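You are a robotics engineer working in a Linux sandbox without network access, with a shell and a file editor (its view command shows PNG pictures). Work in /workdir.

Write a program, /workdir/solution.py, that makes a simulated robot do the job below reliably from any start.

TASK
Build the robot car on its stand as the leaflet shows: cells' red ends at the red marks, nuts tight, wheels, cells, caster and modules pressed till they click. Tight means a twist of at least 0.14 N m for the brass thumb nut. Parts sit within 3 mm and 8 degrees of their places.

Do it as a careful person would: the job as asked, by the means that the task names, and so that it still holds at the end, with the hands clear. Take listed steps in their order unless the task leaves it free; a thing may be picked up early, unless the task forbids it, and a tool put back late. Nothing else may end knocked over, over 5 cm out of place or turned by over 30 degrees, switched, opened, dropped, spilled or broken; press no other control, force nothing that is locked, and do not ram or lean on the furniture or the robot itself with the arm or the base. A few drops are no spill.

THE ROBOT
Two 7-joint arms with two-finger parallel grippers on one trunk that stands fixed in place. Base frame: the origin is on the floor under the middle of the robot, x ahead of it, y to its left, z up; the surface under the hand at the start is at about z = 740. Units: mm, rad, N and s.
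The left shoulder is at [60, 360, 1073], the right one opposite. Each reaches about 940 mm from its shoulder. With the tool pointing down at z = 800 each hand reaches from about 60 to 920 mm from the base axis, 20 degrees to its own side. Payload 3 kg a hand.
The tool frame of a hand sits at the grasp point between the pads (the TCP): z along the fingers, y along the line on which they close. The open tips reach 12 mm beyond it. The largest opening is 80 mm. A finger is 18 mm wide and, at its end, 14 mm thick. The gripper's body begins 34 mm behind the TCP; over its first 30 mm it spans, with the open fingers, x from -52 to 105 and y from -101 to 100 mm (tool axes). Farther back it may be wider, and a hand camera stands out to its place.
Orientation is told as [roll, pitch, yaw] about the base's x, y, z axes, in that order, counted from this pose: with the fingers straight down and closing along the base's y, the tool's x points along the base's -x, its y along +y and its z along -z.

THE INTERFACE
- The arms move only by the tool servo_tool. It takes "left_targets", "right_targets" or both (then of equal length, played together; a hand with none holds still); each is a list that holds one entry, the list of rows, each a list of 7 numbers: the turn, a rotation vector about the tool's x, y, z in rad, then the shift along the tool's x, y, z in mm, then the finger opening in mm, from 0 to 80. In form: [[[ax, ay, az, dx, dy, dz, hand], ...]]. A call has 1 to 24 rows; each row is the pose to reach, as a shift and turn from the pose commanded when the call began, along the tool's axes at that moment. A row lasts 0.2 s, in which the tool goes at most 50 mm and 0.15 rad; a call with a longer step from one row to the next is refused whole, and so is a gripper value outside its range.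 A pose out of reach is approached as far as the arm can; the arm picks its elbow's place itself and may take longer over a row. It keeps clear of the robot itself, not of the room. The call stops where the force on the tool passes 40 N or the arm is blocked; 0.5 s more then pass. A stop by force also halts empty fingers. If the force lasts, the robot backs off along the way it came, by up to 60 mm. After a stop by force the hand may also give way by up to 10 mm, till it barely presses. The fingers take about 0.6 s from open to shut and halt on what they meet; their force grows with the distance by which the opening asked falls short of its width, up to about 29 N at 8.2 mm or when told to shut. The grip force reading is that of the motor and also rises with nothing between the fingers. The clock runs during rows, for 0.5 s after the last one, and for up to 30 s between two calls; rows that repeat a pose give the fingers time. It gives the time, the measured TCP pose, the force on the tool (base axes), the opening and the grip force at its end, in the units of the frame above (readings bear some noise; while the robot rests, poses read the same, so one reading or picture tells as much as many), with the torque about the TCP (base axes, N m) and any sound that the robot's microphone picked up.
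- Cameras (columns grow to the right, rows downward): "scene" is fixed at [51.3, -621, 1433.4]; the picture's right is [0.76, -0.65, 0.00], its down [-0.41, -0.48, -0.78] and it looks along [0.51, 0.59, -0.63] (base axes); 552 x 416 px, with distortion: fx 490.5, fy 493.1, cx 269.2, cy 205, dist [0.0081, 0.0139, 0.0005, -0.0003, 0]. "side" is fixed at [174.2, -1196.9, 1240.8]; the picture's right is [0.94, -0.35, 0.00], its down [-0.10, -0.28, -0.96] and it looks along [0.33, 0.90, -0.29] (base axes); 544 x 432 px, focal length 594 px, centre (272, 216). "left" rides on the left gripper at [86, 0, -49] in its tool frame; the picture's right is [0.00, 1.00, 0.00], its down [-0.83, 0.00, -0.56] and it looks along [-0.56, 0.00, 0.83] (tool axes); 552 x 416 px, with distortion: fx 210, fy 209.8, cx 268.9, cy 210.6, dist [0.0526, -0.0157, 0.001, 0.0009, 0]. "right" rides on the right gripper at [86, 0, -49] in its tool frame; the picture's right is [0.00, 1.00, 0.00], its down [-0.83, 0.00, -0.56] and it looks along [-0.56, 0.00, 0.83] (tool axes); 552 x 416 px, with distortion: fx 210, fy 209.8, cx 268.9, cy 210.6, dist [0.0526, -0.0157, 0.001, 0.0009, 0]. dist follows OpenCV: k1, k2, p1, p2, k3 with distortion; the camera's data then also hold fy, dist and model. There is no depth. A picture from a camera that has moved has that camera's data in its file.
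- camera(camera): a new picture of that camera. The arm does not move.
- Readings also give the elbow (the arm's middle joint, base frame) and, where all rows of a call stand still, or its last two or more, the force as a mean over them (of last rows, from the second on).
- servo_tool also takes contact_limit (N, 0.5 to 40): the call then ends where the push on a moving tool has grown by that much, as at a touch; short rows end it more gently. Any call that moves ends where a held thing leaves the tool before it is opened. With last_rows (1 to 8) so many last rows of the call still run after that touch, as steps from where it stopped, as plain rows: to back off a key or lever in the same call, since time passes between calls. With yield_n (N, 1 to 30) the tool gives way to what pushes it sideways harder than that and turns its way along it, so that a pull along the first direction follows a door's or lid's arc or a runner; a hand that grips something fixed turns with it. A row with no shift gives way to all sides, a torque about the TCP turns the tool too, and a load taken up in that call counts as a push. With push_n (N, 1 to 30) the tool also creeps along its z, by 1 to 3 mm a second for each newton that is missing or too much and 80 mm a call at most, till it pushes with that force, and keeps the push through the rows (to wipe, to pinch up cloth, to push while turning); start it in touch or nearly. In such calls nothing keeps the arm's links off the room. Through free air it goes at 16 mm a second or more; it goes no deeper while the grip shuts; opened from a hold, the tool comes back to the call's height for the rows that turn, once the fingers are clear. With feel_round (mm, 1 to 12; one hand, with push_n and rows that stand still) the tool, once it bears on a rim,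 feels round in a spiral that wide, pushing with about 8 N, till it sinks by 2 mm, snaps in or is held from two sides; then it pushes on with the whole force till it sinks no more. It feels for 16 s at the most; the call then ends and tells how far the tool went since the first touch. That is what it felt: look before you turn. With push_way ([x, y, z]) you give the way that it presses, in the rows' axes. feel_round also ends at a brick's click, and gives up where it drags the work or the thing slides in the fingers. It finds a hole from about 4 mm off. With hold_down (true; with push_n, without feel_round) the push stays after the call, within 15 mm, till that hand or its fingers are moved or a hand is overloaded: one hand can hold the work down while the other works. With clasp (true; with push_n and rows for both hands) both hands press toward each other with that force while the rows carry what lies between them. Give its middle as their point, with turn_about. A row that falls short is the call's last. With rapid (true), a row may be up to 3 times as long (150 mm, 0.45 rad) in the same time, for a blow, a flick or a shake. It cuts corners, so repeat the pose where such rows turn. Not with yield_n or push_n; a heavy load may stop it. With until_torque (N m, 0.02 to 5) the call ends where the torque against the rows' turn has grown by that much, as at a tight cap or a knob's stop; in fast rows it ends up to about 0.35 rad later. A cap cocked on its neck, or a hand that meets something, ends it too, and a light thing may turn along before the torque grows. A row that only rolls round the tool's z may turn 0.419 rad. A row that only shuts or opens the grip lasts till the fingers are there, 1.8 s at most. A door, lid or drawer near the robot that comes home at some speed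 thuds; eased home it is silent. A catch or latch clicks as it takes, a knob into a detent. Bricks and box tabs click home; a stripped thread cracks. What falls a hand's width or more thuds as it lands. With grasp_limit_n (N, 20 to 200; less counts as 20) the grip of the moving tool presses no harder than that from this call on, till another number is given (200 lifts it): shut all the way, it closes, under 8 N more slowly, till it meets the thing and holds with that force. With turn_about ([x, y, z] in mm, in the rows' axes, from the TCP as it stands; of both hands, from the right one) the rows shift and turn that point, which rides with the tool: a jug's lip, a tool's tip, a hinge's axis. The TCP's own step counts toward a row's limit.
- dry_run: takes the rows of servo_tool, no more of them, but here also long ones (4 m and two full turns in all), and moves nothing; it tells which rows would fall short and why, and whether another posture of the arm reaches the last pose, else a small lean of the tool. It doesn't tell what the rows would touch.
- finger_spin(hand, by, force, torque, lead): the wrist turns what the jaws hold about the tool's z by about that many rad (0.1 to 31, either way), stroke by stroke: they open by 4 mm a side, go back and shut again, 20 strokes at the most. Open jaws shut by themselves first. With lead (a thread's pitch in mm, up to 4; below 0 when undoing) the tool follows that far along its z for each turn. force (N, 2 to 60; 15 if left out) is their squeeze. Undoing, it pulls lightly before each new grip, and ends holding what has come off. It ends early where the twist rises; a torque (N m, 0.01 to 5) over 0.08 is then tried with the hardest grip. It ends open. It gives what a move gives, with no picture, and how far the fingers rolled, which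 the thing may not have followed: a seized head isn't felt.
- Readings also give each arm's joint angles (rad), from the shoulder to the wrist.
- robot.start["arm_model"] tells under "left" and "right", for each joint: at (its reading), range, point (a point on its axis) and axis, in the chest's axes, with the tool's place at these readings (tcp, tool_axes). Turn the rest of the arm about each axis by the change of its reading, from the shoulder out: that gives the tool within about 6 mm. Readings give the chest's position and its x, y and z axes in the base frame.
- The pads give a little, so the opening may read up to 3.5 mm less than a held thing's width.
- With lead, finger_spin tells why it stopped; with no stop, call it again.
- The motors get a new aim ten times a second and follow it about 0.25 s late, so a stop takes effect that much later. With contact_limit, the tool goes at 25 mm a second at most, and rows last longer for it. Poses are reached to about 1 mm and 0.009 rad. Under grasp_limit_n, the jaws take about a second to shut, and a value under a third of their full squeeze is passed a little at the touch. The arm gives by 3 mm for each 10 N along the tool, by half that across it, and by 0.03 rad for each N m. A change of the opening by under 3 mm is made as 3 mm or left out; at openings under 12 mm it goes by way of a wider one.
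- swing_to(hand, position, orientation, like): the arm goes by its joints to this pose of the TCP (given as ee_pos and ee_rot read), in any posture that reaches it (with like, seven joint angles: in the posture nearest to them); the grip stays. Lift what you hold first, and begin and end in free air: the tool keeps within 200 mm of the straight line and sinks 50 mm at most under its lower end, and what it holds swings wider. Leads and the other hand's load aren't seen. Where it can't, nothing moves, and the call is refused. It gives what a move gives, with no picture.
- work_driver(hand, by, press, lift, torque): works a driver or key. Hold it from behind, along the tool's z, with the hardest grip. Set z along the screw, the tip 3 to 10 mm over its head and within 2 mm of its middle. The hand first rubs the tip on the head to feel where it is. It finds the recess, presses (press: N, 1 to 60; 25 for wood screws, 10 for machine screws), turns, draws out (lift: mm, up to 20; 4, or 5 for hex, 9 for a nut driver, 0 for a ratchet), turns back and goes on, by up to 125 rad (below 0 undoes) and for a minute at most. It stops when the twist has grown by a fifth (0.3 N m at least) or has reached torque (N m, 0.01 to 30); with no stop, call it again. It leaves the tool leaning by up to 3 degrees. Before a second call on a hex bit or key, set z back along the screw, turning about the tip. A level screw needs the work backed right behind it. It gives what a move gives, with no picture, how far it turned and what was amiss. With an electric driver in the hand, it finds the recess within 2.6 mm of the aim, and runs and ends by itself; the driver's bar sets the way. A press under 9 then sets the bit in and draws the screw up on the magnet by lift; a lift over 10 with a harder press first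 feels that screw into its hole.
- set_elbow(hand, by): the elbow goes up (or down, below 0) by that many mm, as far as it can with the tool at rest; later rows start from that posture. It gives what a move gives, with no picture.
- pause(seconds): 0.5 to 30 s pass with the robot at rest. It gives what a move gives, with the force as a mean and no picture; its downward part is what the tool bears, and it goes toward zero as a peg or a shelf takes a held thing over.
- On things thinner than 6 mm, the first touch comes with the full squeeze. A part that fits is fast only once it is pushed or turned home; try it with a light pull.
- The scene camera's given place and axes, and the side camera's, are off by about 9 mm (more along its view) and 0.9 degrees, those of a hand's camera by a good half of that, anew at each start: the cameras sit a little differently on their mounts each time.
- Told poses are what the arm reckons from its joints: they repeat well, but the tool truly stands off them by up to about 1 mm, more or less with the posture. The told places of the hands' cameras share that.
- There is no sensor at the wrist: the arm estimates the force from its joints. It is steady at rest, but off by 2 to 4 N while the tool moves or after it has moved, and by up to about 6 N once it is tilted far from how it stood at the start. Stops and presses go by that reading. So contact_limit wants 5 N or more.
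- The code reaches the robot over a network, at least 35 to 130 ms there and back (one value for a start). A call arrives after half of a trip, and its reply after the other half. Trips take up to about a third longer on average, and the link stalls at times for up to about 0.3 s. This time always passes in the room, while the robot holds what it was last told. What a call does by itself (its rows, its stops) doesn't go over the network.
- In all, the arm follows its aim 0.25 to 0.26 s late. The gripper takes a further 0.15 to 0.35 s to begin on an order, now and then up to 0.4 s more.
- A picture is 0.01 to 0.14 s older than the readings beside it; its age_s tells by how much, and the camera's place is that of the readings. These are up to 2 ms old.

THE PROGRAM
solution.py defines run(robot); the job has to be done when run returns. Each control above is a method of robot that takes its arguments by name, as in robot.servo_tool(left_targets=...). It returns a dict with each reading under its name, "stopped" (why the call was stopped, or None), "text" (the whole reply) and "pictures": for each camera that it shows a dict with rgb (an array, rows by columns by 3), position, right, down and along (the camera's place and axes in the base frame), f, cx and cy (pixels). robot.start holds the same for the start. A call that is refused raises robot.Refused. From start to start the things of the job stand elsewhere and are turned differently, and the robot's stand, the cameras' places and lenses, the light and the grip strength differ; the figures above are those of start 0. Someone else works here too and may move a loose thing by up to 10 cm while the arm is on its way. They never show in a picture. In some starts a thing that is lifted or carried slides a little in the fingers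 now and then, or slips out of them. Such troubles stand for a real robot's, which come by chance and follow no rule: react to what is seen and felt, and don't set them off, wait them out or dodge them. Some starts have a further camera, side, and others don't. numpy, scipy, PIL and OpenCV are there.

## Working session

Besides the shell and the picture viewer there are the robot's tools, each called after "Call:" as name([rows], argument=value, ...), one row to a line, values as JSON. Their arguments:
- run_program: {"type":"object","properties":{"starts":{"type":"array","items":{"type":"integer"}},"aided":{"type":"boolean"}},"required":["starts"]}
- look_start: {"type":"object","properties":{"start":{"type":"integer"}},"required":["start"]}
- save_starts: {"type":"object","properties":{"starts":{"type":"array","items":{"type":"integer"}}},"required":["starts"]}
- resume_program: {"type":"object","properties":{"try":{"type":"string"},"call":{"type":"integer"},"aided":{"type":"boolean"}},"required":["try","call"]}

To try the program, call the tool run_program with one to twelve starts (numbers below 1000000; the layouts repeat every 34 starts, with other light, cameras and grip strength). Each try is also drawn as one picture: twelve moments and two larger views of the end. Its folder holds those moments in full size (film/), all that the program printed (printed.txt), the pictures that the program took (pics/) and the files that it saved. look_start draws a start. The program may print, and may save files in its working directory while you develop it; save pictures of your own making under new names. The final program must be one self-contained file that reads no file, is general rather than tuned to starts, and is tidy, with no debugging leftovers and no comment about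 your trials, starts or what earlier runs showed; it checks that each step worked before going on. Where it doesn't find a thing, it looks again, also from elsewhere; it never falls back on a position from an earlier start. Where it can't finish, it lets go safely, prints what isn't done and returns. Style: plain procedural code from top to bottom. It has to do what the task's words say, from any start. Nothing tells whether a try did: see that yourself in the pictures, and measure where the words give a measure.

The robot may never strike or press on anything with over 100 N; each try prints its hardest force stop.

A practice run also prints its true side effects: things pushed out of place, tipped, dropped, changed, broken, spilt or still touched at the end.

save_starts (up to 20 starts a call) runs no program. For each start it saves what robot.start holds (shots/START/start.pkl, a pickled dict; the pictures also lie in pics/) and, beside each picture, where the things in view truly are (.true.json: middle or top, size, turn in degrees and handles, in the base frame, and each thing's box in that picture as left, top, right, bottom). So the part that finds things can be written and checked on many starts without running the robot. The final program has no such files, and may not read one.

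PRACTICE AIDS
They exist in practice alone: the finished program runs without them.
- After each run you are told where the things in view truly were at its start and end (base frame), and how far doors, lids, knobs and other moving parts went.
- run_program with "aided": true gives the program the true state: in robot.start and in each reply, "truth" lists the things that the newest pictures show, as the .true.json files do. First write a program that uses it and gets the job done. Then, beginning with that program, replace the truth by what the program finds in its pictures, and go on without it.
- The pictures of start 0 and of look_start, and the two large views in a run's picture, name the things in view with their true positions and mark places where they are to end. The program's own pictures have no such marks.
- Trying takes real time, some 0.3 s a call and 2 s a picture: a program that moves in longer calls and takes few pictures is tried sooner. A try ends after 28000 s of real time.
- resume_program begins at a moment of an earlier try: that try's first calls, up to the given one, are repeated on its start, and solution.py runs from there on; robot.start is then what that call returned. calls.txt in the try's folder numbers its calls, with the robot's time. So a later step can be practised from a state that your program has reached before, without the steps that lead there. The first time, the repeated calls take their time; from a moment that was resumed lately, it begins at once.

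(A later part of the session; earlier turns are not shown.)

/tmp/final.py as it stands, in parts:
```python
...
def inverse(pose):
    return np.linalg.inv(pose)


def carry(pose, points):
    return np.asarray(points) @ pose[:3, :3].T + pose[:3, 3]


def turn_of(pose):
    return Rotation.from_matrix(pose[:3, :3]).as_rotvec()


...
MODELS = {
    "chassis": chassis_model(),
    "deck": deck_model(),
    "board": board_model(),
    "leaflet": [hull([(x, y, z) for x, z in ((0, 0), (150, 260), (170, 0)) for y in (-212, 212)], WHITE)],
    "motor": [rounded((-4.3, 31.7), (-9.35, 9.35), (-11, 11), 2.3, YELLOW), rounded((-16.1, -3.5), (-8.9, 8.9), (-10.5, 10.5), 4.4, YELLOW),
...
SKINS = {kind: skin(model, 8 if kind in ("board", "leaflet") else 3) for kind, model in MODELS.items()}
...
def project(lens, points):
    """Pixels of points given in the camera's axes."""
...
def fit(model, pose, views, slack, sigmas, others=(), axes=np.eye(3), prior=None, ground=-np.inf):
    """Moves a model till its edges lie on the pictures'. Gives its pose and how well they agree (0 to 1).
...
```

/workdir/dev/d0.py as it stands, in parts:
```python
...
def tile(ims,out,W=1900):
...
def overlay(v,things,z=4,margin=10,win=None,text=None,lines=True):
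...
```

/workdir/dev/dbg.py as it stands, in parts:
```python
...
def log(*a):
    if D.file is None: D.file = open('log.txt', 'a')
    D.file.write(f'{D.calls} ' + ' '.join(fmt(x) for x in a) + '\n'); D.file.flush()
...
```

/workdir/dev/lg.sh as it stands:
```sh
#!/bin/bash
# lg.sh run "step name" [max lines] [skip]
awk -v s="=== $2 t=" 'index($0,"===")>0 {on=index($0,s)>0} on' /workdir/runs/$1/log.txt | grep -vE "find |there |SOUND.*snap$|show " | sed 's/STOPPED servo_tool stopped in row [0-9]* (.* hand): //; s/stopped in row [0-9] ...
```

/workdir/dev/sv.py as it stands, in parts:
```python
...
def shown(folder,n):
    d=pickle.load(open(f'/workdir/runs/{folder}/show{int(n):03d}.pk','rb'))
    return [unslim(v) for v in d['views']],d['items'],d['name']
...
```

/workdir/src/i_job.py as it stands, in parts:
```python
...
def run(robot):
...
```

View /workdir/v/s.png

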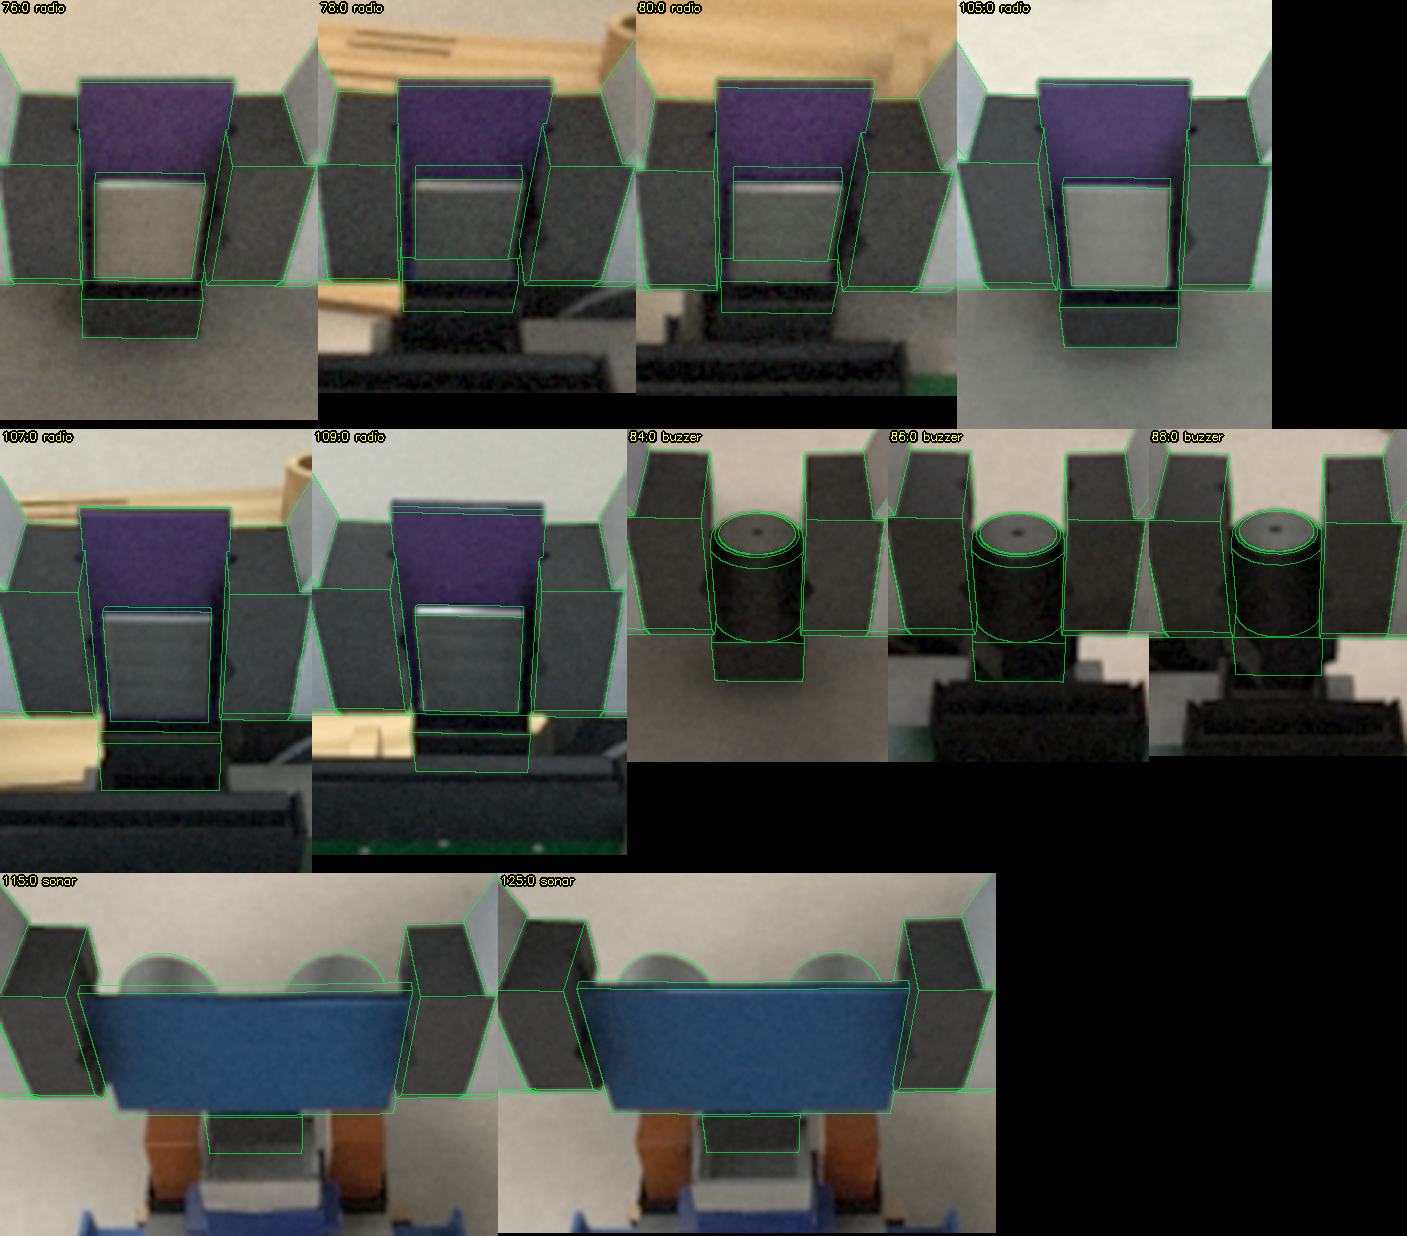

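```bash
cd /workdir/dev; cat > t58.py <<'E'
import re,glob,sys
n=[0,0,0]
for f in sorted(sum([glob.glob(f'/workdir/runs/{p}*/log.txt') for p in sys.argv[1:]],[])):
    L=open(f).read().split('\n');step=''
    for i,l in enumerate(L):
        w=l.split()
        if len(w)<2: continue
        if w[1]=='===': step=' '.join(w[2:-3])
        if w[1]=='PLAN': plan=w[2];prev=0;felt=False
        if w[1]=='first': first=w[2];prev=0
        if w[1]=='in': felt=True
        if w[1]=='load':
            near='base' in L[i+1] or 'ASKEW' in L[i+1];px=float(w[4])
            k=2 if near else plan=='fit';n[k]+=1
            if plan=='fit' and px>2 and not felt:
                nxt=next((x for x in L[i+1:i+9] if ' in (' in x or 'SETBACK' in x),'')
                print(f.split('/')[3][1:3]+f.split('/')[3][9:],w[0],step,'NEAR' if near else 'high',f'prev {prev:.1f} px {px:.1f} agr {first}>{w[2]}',re.findall(r'\[[^\]]*\]',l)[1].replace('-0.0','0').replace('0.0','0'),nxt[-22:] if near else '')
            prev=px
print(n)
E
python t58.py 021 026
```

```text
2134 235 left motor high prev 0.0 px 2.6 agr 0.72>0.68 [-0.6 -0.3 1.7 | 0.9 0.1 -0.1] 
2134 237 left motor NEAR prev 2.6 px 2.5 agr 0.72>0.60 [-1.0 -0.4 2.0 | 0.6 -1.4 0.2] 2 4.3) (-2.6 -0.4 1.0)
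2134 413 right wheel high prev 0.0 px 2.4 agr 0.64>0.73 [0.1 0 0.9 | 0 -1.2 0.4] 
2134 416 right wheel NEAR prev 2.4 px 2.2 agr 0.64>0.76 [0.2 0 0.8 | 0 -1.4 0.4] -0.0) (-2.7 -1.3 -0.5)
2136 83 caster high prev 0.0 px 2.9 agr 0.82>0.74 [0.3 -0.6 -0.5 | -1.1 -11.2 -1.4] 
2137 199 left motor NEAR prev 0.7 px 7.2 agr 0.72>0.57 [1.5 -0.4 3.0 | -0.4 -9.6 -0.1] 1 8.6) (-3.2 -0.3 0.4)
2137 410 left wheel high prev 0.0 px 2.8 agr 0.25>0.32 [-0.7 0.1 0.5 | -0.1 -1.9 1.0] 
2137 413 left wheel NEAR prev 2.8 px 3.3 agr 0.25>0.39 [-1.9 0.1 -0.5 | -0.1 -1.9 0.9] 1 0.2) (-1.3 -0.4 0.0)
2137 1062 left wheel high prev 0.0 px 2.2 agr 0.42>0.56 [-0.2 -0.1 1.3 | -0.1 -1.4 0] 
2137 1065 left wheel NEAR prev 2.2 px 4.2 agr 0.42>0.47 [-1.6 -0.2 0.7 | -0.2 -5.4 0.6] .2 0.3) (-0.5 3.2 0.0)
2141 59 caster high prev 0.0 px 2.5 agr 0.45>0.68 [-4.6 -0.8 -0.3 | 0 -3.8 0] 
2141 61 caster NEAR prev 2.5 px 2.7 agr 0.45>0.75 [-6.2 -0.5 1.0 | 0.1 -2.7 0.1] 0 0.3) (-0.4 -1.8 1.3)
2141 101 left cell NEAR prev 1.9 px 2.7 agr 0.72>0.66 [0.4 -0.3 -1.3 | 0 -0.6 0.3] .5 7.9) (2.3 -1.8 2.2)
2141 193 left motor NEAR prev 0.9 px 3.1 agr 0.67>0.56 [-0.8 -0.3 1.8 | 0.3 1.0 -0.2] .0 3.1) (2.5 -2.7 2.1)
2141 334 left wheel NEAR prev 1.9 px 2.2 agr 0.73>0.75 [-0.4 -0.1 0.4 | 0 -3.2 0] -0.0) (-0.1 -0.6 -0.9)
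2141 501 right wheel high prev 0.0 px 2.9 agr 0.71>0.59 [2.7 0.5 -0.7 | 0.4 1.3 -0.3] 
2141 895 right wheel high prev 0.0 px 2.2 agr 0.40>0.67 [-1.5 -0.2 0.7 | 0 0.6 0] 
2141 898 right wheel NEAR prev 2.2 px 2.2 agr 0.40>0.66 [-1.6 -0.3 0.7 | 0 1.1 -0.4] 1 0.0) (-1.3 -3.6 1.5)
2143 95 caster high prev 0.0 px 4.6 agr 0.77>0.70 [-0.2 0 -1.0 | -0.3 -20.3 -0.5] 
2143 859 controller high prev 0.0 px 5.3 agr 0.65>0.73 [-0.2 -0.1 2.2 | -0.5 5.2 -0.2] 
2143 861 controller NEAR prev 5.3 px 5.7 agr 0.65>0.56 [-2.5 -0.7 4.0 | -0.6 3.9 -1.2] .0 3.5) (-1.2 0.2 0.7)
2144 115 caster NEAR prev 0.4 px 2.4 agr 0.86>0.74 [0.7 -0.2 -1.1 | -0.3 -7.4 -0.5] .1 3.7) (0.4 0.4 -0.9)
2146 82 caster high prev 0.0 px 5.7 agr 0.17>0.75 [-2.2 -0.3 -0.2 | -0.3 -2.3 -0.5] 
2146 84 caster NEAR prev 5.7 px 5.7 agr 0.17>0.79 [-2.7 0.2 0.8 | -0.5 -0.9 -0.7]  0.9) (-0.9 -1.6 -1.7)
2146 278 right cell NEAR prev 0.5 px 3.5 agr 0.70>0.58 [0.6 -0.7 -1.8 | -0.1 -3.7 1.2] 4 9.9) (-0.2 -0.4 1.5)
2146 773 controller NEAR prev 0.7 px 10.0 agr 0.74>0.50 [0.1 0.1 6.3 | 0.4 -0.7 -0.2] 2 -0.3) (0.7 0.3 -0.5)
2146 1060 left lamp NEAR prev 0.5 px 2.4 agr 0.85>0.57 [1.6 -1.4 -1.0 | 0 4.7 -0.3] 2 7.8) (-1.6 -0.2 0.7)
2147 858 buzzer high prev 0.0 px 2.1 agr 0.86>0.65 [2.7 0.1 -3.4 | 0.6 -4.8 -0.3] 
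2649 362 right cell NEAR prev 1.2 px 3.3 agr 0.74>0.65 [0.7 -0.3 -2.4 | 0 -4.9 0.2] as slid in the fingers
2649 1244 right lamp NEAR prev 0.5 px 2.5 agr 0.67>0.56 [-0.5 1.2 0 | 0.4 -1.4 0.4]  6.0) (-0.4 -0.2 -1.4)
2651 199 right cell NEAR prev 0.6 px 2.1 agr 0.72>0.63 [1.0 -0.2 -1.7 | 0 -3.1 -0.1] 5 8.4) (-2.3 -2.5 1.8)
2651 1245 sonar high prev 0.0 px 5.1 agr 0.86>0.79 [0.6 -0.1 2.0 | 0.3 -0.1 0.2] 
2651 1247 sonar NEAR prev 5.1 px 5.6 agr 0.86>0.79 [0.1 -0.2 2.7 | 0.1 3.3 -0.2] 4 0.5) (-1.0 -1.6 0.2)
2652 371 left motor NEAR prev 0.8 px 7.1 agr 0.58>0.54 [3.2 -0.4 1.0 | -0.2 -9.0 -0.5]  22.2) (0.8 -0.6 -0.7)
2653 1087 left lamp NEAR prev 0.2 px 2.4 agr 0.75>0.56 [0.6 -1.5 -0.4 | 0.4 1.7 -0.5] .2 6.0) (0.2 -2.1 0.2)
2654 152 caster high prev 0.0 px 7.2 agr 0.81>0.72 [1.9 -0.1 1.9 | 0 -0.5 0] 
2654 154 caster NEAR prev 7.2 px 6.1 agr 0.81>0.76 [1.0 -0.1 2.2 | 0.6 -2.5 -0.5] .2 1.8) (2.9 -2.3 0.8)
2654 243 right cell NEAR prev 0.4 px 3.6 agr 0.72>0.65 [0.3 0.4 -2.1 | 0.1 -3.5 -1.4] .3 10.4) (1.9 0.5 0.4)
2654 286 left motor high prev 0.0 px 7.0 agr 0.76>0.60 [0.4 -0.4 3.6 | 1.1 10.9 0.1] 
2654 728 controller high prev 0.0 px 3.5 agr 0.79>0.57 [-2.5 -0.6 2.7 | -0.4 0.5 -1.1] 
2654 730 controller NEAR prev 3.5 px 3.5 agr 0.79>0.57 [-2.6 -0.6 2.9 | 0.3 0.5 -1.2] .2 1.2) (-0.1 0.7 3.0)
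2654 1275 sonar high prev 0.0 px 5.3 agr 0.81>0.68 [-1.2 0 3.2 | 0 -0.3 -0.1] 
2654 1277 sonar NEAR prev 5.3 px 5.2 agr 0.81>0.60 [0 -0.2 2.4 | 0.4 -1.8 0.9] 3 4.3) (1.0 -1.0 -0.7)
2655 765 radio NEAR prev 0.4 px 6.7 agr 0.90>0.80 [-3.8 -0.2 0.1 | 0 -11.5 -0.2] 0.2 4.0) (0.0 0.6 0.9)
2655 1063 right lamp NEAR prev 0.3 px 2.5 agr 0.73>0.59 [0.3 1.1 -0.2 | -0.6 1.6 0] 2 6.8) (-2.3 0.5 -3.1)
2656 219 left motor NEAR prev 0.7 px 7.8 agr 0.70>0.62 [2.8 -0.3 1.0 | -0.7 -5.6 -0.5] 19.7) (-3.3 -0.7 -0.3)
2656 328 left wheel high prev 0.0 px 2.3 agr 0.63>0.74 [0.5 -0.2 0.8 | 0 -1.4 -0.1] 
2656 331 left wheel NEAR prev 2.3 px 2.2 agr 0.63>0.75 [0.4 -0.2 0.8 | 0 -1.2 -0.3] .2 0.5) (-2.2 3.9 2.9)
2656 870 left lamp NEAR prev 1.1 px 13.2 agr 0.77>0.65 [4.7 -0.9 3.3 | 0.5 28.1 -0.3] as slid in the fingers
2657 182 left cell high prev 0.0 px 2.0 agr 0.81>0.84 [2.1 0.1 -1.1 | 0 0.9 -0.3] 
2657 184 left cell NEAR prev 2.0 px 2.0 agr 0.81>0.66 [0.8 -0.5 -1.6 | 0 -1.9 0.8] as slid in the fingers
2657 249 left cell NEAR prev 1.5 px 2.8 agr 0.69>0.69 [-1.0 -0.7 1.0 | 0 1.4 0.4] .3 5.9) (-0.5 1.5 2.1)
2657 301 right cell NEAR prev 1.7 px 3.5 agr 0.39>0.64 [-3.5 -0.2 1.6 | 0 -1.5 -0.5] .2 10.3) (0.9 2.0 1.1)
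2657 344 left motor NEAR prev 1.0 px 2.9 agr 0.57>0.50 [-1.4 -0.7 2.8 | 1.5 1.2 0.2] 0.0 3.3) (1.5 1.2 2.7)
2657 624 right motor NEAR prev 2.0 px 4.6 agr 0.62>0.58 [1.0 0 -2.3 | -1.4 -7.1 -0.3] 3 12.5) (-0.2 1.5 0.5)
2657 856 front nut high prev 0.0 px 3.3 agr 0.15>0.72 [-2.1 -0.2 1.4 | 0.4 2.3 0] 
2657 858 front nut NEAR prev 3.3 px 3.1 agr 0.15>0.63 [-2.2 -0.2 1.6 | 0.5 2.6 0] 0.5 5.0) (1.0 1.5 2.4)
2657 1082 radio NEAR prev 0.7 px 4.0 agr 0.93>0.77 [1.4 -0.1 0.1 | 0.2 14.1 0.2] 0.1 4.2) (0.2 1.6 0.4)
2658 207 right cell NEAR prev 0.4 px 5.0 agr 0.75>0.72 [1.8 0.5 -4.3 | 0.2 -5.0 -1.5] as slid in the fingers
2659 170 left cell NEAR prev 1.4 px 3.6 agr 0.54>0.62 [2.4 -0.2 0.2 | 0.1 -1.0 -0.2] 1 8.5) (-1.0 -1.2 2.3)
2659 806 controller high prev 0.0 px 4.0 agr 0.74>0.77 [-0.1 -0.1 2.5 | -0.1 -4.5 0] 
2659 808 controller NEAR prev 4.0 px 4.2 agr 0.74>0.69 [-0.2 -0.2 2.6 | 0 -4.6 0.2] .3 1.5) (1.7 0.8 -0.3)
2659 1311 sonar high prev 0.0 px 2.9 agr 0.77>0.67 [-2.8 -0.2 1.3 | -0.1 -10.1 0] 
[195, 314, 353]
```

```bash
cd /workdir/dev; export OMP_NUM_THREADS=1 OPENBLAS_NUM_THREADS=1; W=150 ./lg.sh 026_start51 buzzer 100 | grep -v "press\|eased" | sed -n '10,50p'; cat > t59.py <<'E'
from sv import *
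ims=[]
def around(run,n,local,half,z):
    vs,items,name=shown(run,n)
    for k,v in enumerate(vs):
        p=project(v['lens'],carry(inverse(v['camera'])@items[0][1],local))[0].astype(int)
        win=np.clip(np.r_[p-half,p+half],0,np.tile(v['lens']['size'],2))
        ims.append(overlay(v,[(MODELS[kk],q) for kk,q in items],z,win=win,text=f'{n}:{k} {name}'))
around('026_start51',85,(-3.3,-39.9,6),40,4)
around('026_start56',114,(0,0,25),45,4)
around('026_start56',124,(0,0,25),45,4)
tile(ims,'s',1100)
E
python t59.py
```

```text
831 laid [415.0 -74.5 740 | 0 0 120.1]
831 rests [414.4 -75.0 740 | 0 0 119.2] loose True
831 PLAN fit left  lean 0>-0 w 13.6 cost 4 (414.4 -75.0 740.0) (672.4 -110.2 793.2)
838 base 0.72 [0.5 0.4 -0.5 | -0.1 -0.1 0] (676.6 -70 789.2)
846 found [-0.2 0.5 -0.1 | 0 0 0.3]
848 hover [-0.2 0.6 0 | 0.1 -0.1 0.5]
850 down [0.9 -0.3 0.6 | 0 -0.2 0.1] (-0.6 -1.5 -1.0)
851 shut 12.70 13.60 [0.7 -0.3 0.6 | 0 0.3 0.1] (-1.3 -1.7 -1.0)
853 first 0.90 [0.1 0 -0.1 | 0.1 1.3 0]
857 load 0.56 px 1.58 [-5.3 -0.1 2.7 | 0.6 -3.1 -0.3] tight [0 -0.1 0.2 | 0.1 0.7 -0.2]
859 load 0.63 px 1.73 [3.7 -0.6 -1.8 | 0.7 1.5 -0.5] tight [0 0 0 | -0.2 0.6 0]
859 base 0.70 [-0.1 0 0.7 | -0.1 0.2 0] (676.5 -70 789.9)
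862 aim [-0.5 -0.2 -0.1 | 0.1 0.2 0.3] (-0.4 -2.0 -0.3)
863 in (0.6 -0.3 5.5) (-0.1 -1.8 -0.1)
864 feel (-2.6 0.2 4.9) (-4.9 -7.3 6.4)
865 feel (0.2 1.2 4.7) (-3.7 -3.2 8.6)
881 load 0.74 px 2.40 [-3.5 0 1.0 | 0.1 -1.5 0] tight [-3.5 0 1.0 | 0.1 -0.5 0]
881 base 0.57 [-0.2 1.9 -0.4 | 0.3 0.1 1.6] (676.3 -68.1 789.5)
884 aim [-0.2 -0.6 -0.6 | -0.4 0.1 0.3] (-0.3 -1.6 -0.8)
885 in (0.5 -0.1 4.0) (-0.9 -0.9 -0.4)
886 feel (-7.8 -3.6 3.9) (0.9 -4.7 7.8)
887 feel (-4.7 -3.1 4.0) (-1.0 2.3 6.9)
896 SETBACK it would not go in
901 set (-0.6 -0.2 -0.3) (0 -2.5 -2.2)
905 laid [416.7 -74.0 740 | 0 0 119.8]
905 rests [413.6 -76.0 740 | 0 0 57.9] loose False
912 PLAN fit left  lean 0>-0 w 13.6 cost 4 (413.7 -75.9 740.0) (673.7 -108.1 793.0)
919 base 0.77 [0.1 -0.7 0.3 | -0.1 -0.2 -0.1] (676.4 -68.8 789.9)
926 found [0.2 0.3 -0.1 | -0.2 -0.1 1.6]
928 hover [0.2 0.3 -0.3 | -0.3 -0.1 1.1]
930 down [-0.2 0.3 -0.6 | 0.1 0 0.0] (0 -2.3 -0.6)
931 shut 12.70 13.60 [-0.1 0.2 -0.6 | -0.3 -0.3 0.0] (-0.3 -0.9 -1.0)
933 first 0.83 [-0.1 -0.2 -0.5 | 0.3 0.1 -0.1]
937 load 0.93 px 0.31 [-0.7 0.1 0.5 | 0 -0.2 -0.1] tight [0 -0.1 -0.4 | 0.1 0.2 -0.1]
939 load 0.74 px 0.48 [0.5 0.2 -0.2 | -0.2 -0.2 -0.1] tight [0 0 -0.3 | 0 0.5 -0.1]
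939 base 0.75 [0 0 0.1 | 0 0 0] (676.4 -68.8 790.0)
942 aim [0.3 0.4 0 | -0.2 0 0.1] (-0.5 -2.5 -2.0)
943 in (0.3 0.2 1.5) (-1.3 -2.0 -0.1)
951 DONE buzzer
```

View /workdir/v/s.png

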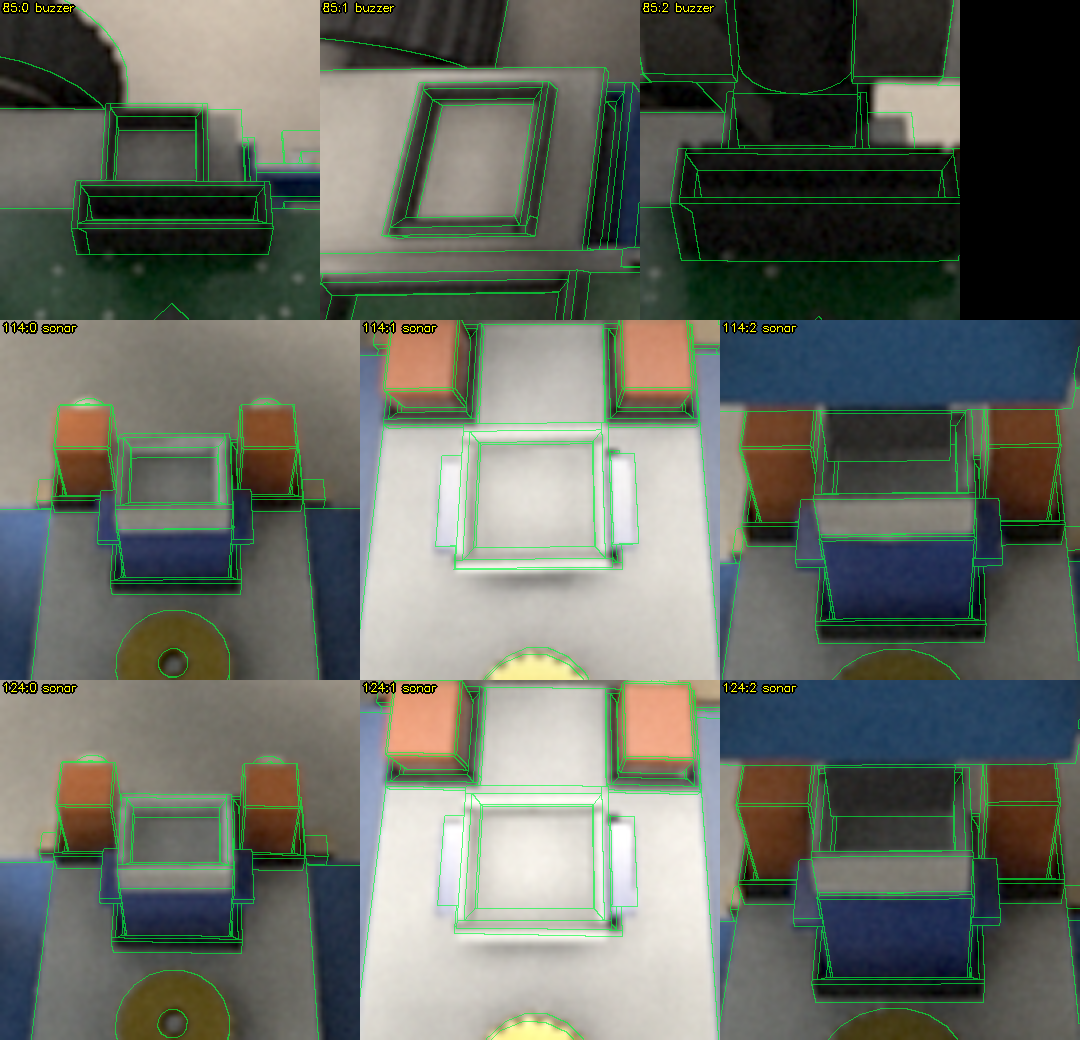

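```bash
cd /workdir/dev; export OMP_NUM_THREADS=1 OPENBLAS_NUM_THREADS=1; cat > t60.py <<'E'
from sv import *
import re
for step,top in (('sonar',(0,0,31)),('driver',(-6,0,12))):
  for f in sorted(glob.glob('/workdir/runs/026*/log.txt')):
    L=open(f).read().split('\n');on=False;run=f.split('/')[3]
    for i,l in enumerate(L):
        if '===' in l: on=f'=== {step}' in l
        if on and ' base ' in l and ' show ' in L[i+1]:
            vs,items,name=shown(run,L[i+1].split()[-1]);kind,pose=items[0];others=[(MODELS[k],p) for k,p in items[1:]]
            out=[]
            for slack in ((.6,.6,.5,1.5,1.5,1.5),(1,1,.5,3,3,3)):
                p,a=fit(MODELS[kind],pose,vs,slack,(1.5,1.2,1,1),others,ground=carry(pose,SKINS[kind])[:,2].min())
                out+=[f'{a:.2f}',(carry(p,top)-carry(pose,top)).round(1),np.degrees(turn_of(inverse(pose)@p)).round(1)]
            nxt=[x.split(' ',1)[1].split(')')[0] for x in L[i+1:i+8] if ' in (' in x or ' feel' in x]
            print(run[-2:],*out[:3],out[4],*nxt[:2])
E
python t60.py
```

```text
49 0.74 [0.4 0.  1. ] [-0.8  1.9  0.1] [0.5 0.  0.9] in (-0.1 -0.1 0.4
51 0.80 [ 0.  -0.1  0.3] [ 0.2  0.5 -0.1] [ 0.  -0.1  0.3] in (-0.6 -0.4 0.5
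52 0.81 [ 0.  0. -0.] [-0.2  0.9  0.1] [ 0. -0. -0.] in (0.2 0.4 1.7
53 0.83 [ 0. -0.  0.] [0.2 1.  0.1] [ 0.1 -0.   0.2] in (0.1 0.2 1.4
54 0.88 [-0.  -0.1  0.1] [0.5 0.1 0.1] [-0.  -0.1  0.1] in (0.1 -0.3 4.3 feel (-1.7 0.2 1.7
55 0.79 [0.2 0.  0.2] [-0.5  0.9  0.6] [0.2 0.  0.1] in (0.1 -0.3 0.9
56 0.73 [-0.1 -0.   0. ] [-0.3 -0.1  0.4] [-0.1 -0.   0.1] in (0.0 0.2 5.7 feel (3.0 3.0 4.9
56 0.72 [-0.3 -0.1 -0.8] [ 0.4 -1.6  0.1] [-0.3 -0.1 -0.8] in (-0.0 0.8 0.6
56 0.80 [-0.1 -0.  -0.4] [ 0.3 -0.9 -0.1] [-0.1 -0.  -0.3] in (-0.6 -0.3 6.7 feel (-0.1 -0.3 5.0
56 0.79 [0.1 0.  0.2] [-0.3 -0.8 -0.1] [0.1 0.  0.2] in (-0.2 -0.6 0.1
56 0.91 [-0.1 -0.   0.3] [0.3 0.2 0. ] [-0.1 -0.   0.3] in (-0.2 0.3 1.7
57 0.81 [0.3 0.  0.2] [ 0.   1.3 -0. ] [0.3 0.  0.1] in (-0.3 0.3 1.6
58 0.78 [0.4 0.1 0.4] [-0.1  1.8 -0. ] [0.4 0.1 0.4] in (-0.1 -0.3 0.7
59 0.87 [-0.1  0.   0.1] [ 0.1 -0.2  0.1] [-0.1  0.   0.1] in (0.8 -0.4 5.0 feel (1.8 -1.3 1.5
49 0.74 [-0.2 -0.  -1. ] [ 0.5 -2.5 -0. ] [-0.2  0.  -1.1] in (0.2 0.2 5.0
51 0.67 [-0.  -0.  -0.1] [ 0.4 -0.3  0. ] [-0.  -0.  -0.1] in (-0.0 0.5 4.3
52 0.69 [-0.1  0.  -0.2] [ 0.  -0.6 -0.1] [-0.1  0.  -0.2] in (0.4 -0.0 8.1 feel (1.3 1.8 2.7
53 0.67 [-0.1  0.1  0. ] [-0.1  0.2 -0. ] [-0.1  0.1  0. ] in (-0.0 -0.5 2.3
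54 0.76 [-0.3 -0.  -0.5] [ 1.4 -2.  -0.2] [-0.3 -0.  -0.6] in (-0.3 0.5 9.0 feel (0.6 0.7 3.8
55 0.71 [-0.   0.  -0.1] [-0.3 -0.2 -0.1] [-0.   0.1 -0.1] in (-0.2 0.2 9.3 feel (-1.4 -0.5 3.7
56 0.73 [-0.1 -0.  -1.1] [ 0.6 -2.  -0. ] [-0.1 -0.  -1.1] in (0.6 0.1 9.6 feel (0.2 0.2 3.6
57 0.75 [-0.1 -0.1 -0.9] [ 0.8 -1.5  0. ] [-0.1 -0.1 -0.9] in (0.3 -0.0 3.8
58 0.75 [-0.  -0.  -0.2] [ 0.4 -0.6  0. ] [-0.  -0.  -0.2] in (-0.2 0.2 4.4
59 0.70 [ 0.1 -0.1 -0.2] [0.6 0.1 0.2] [ 0.2 -0.1 -0.2] in (0.1 0.2 2.9
```

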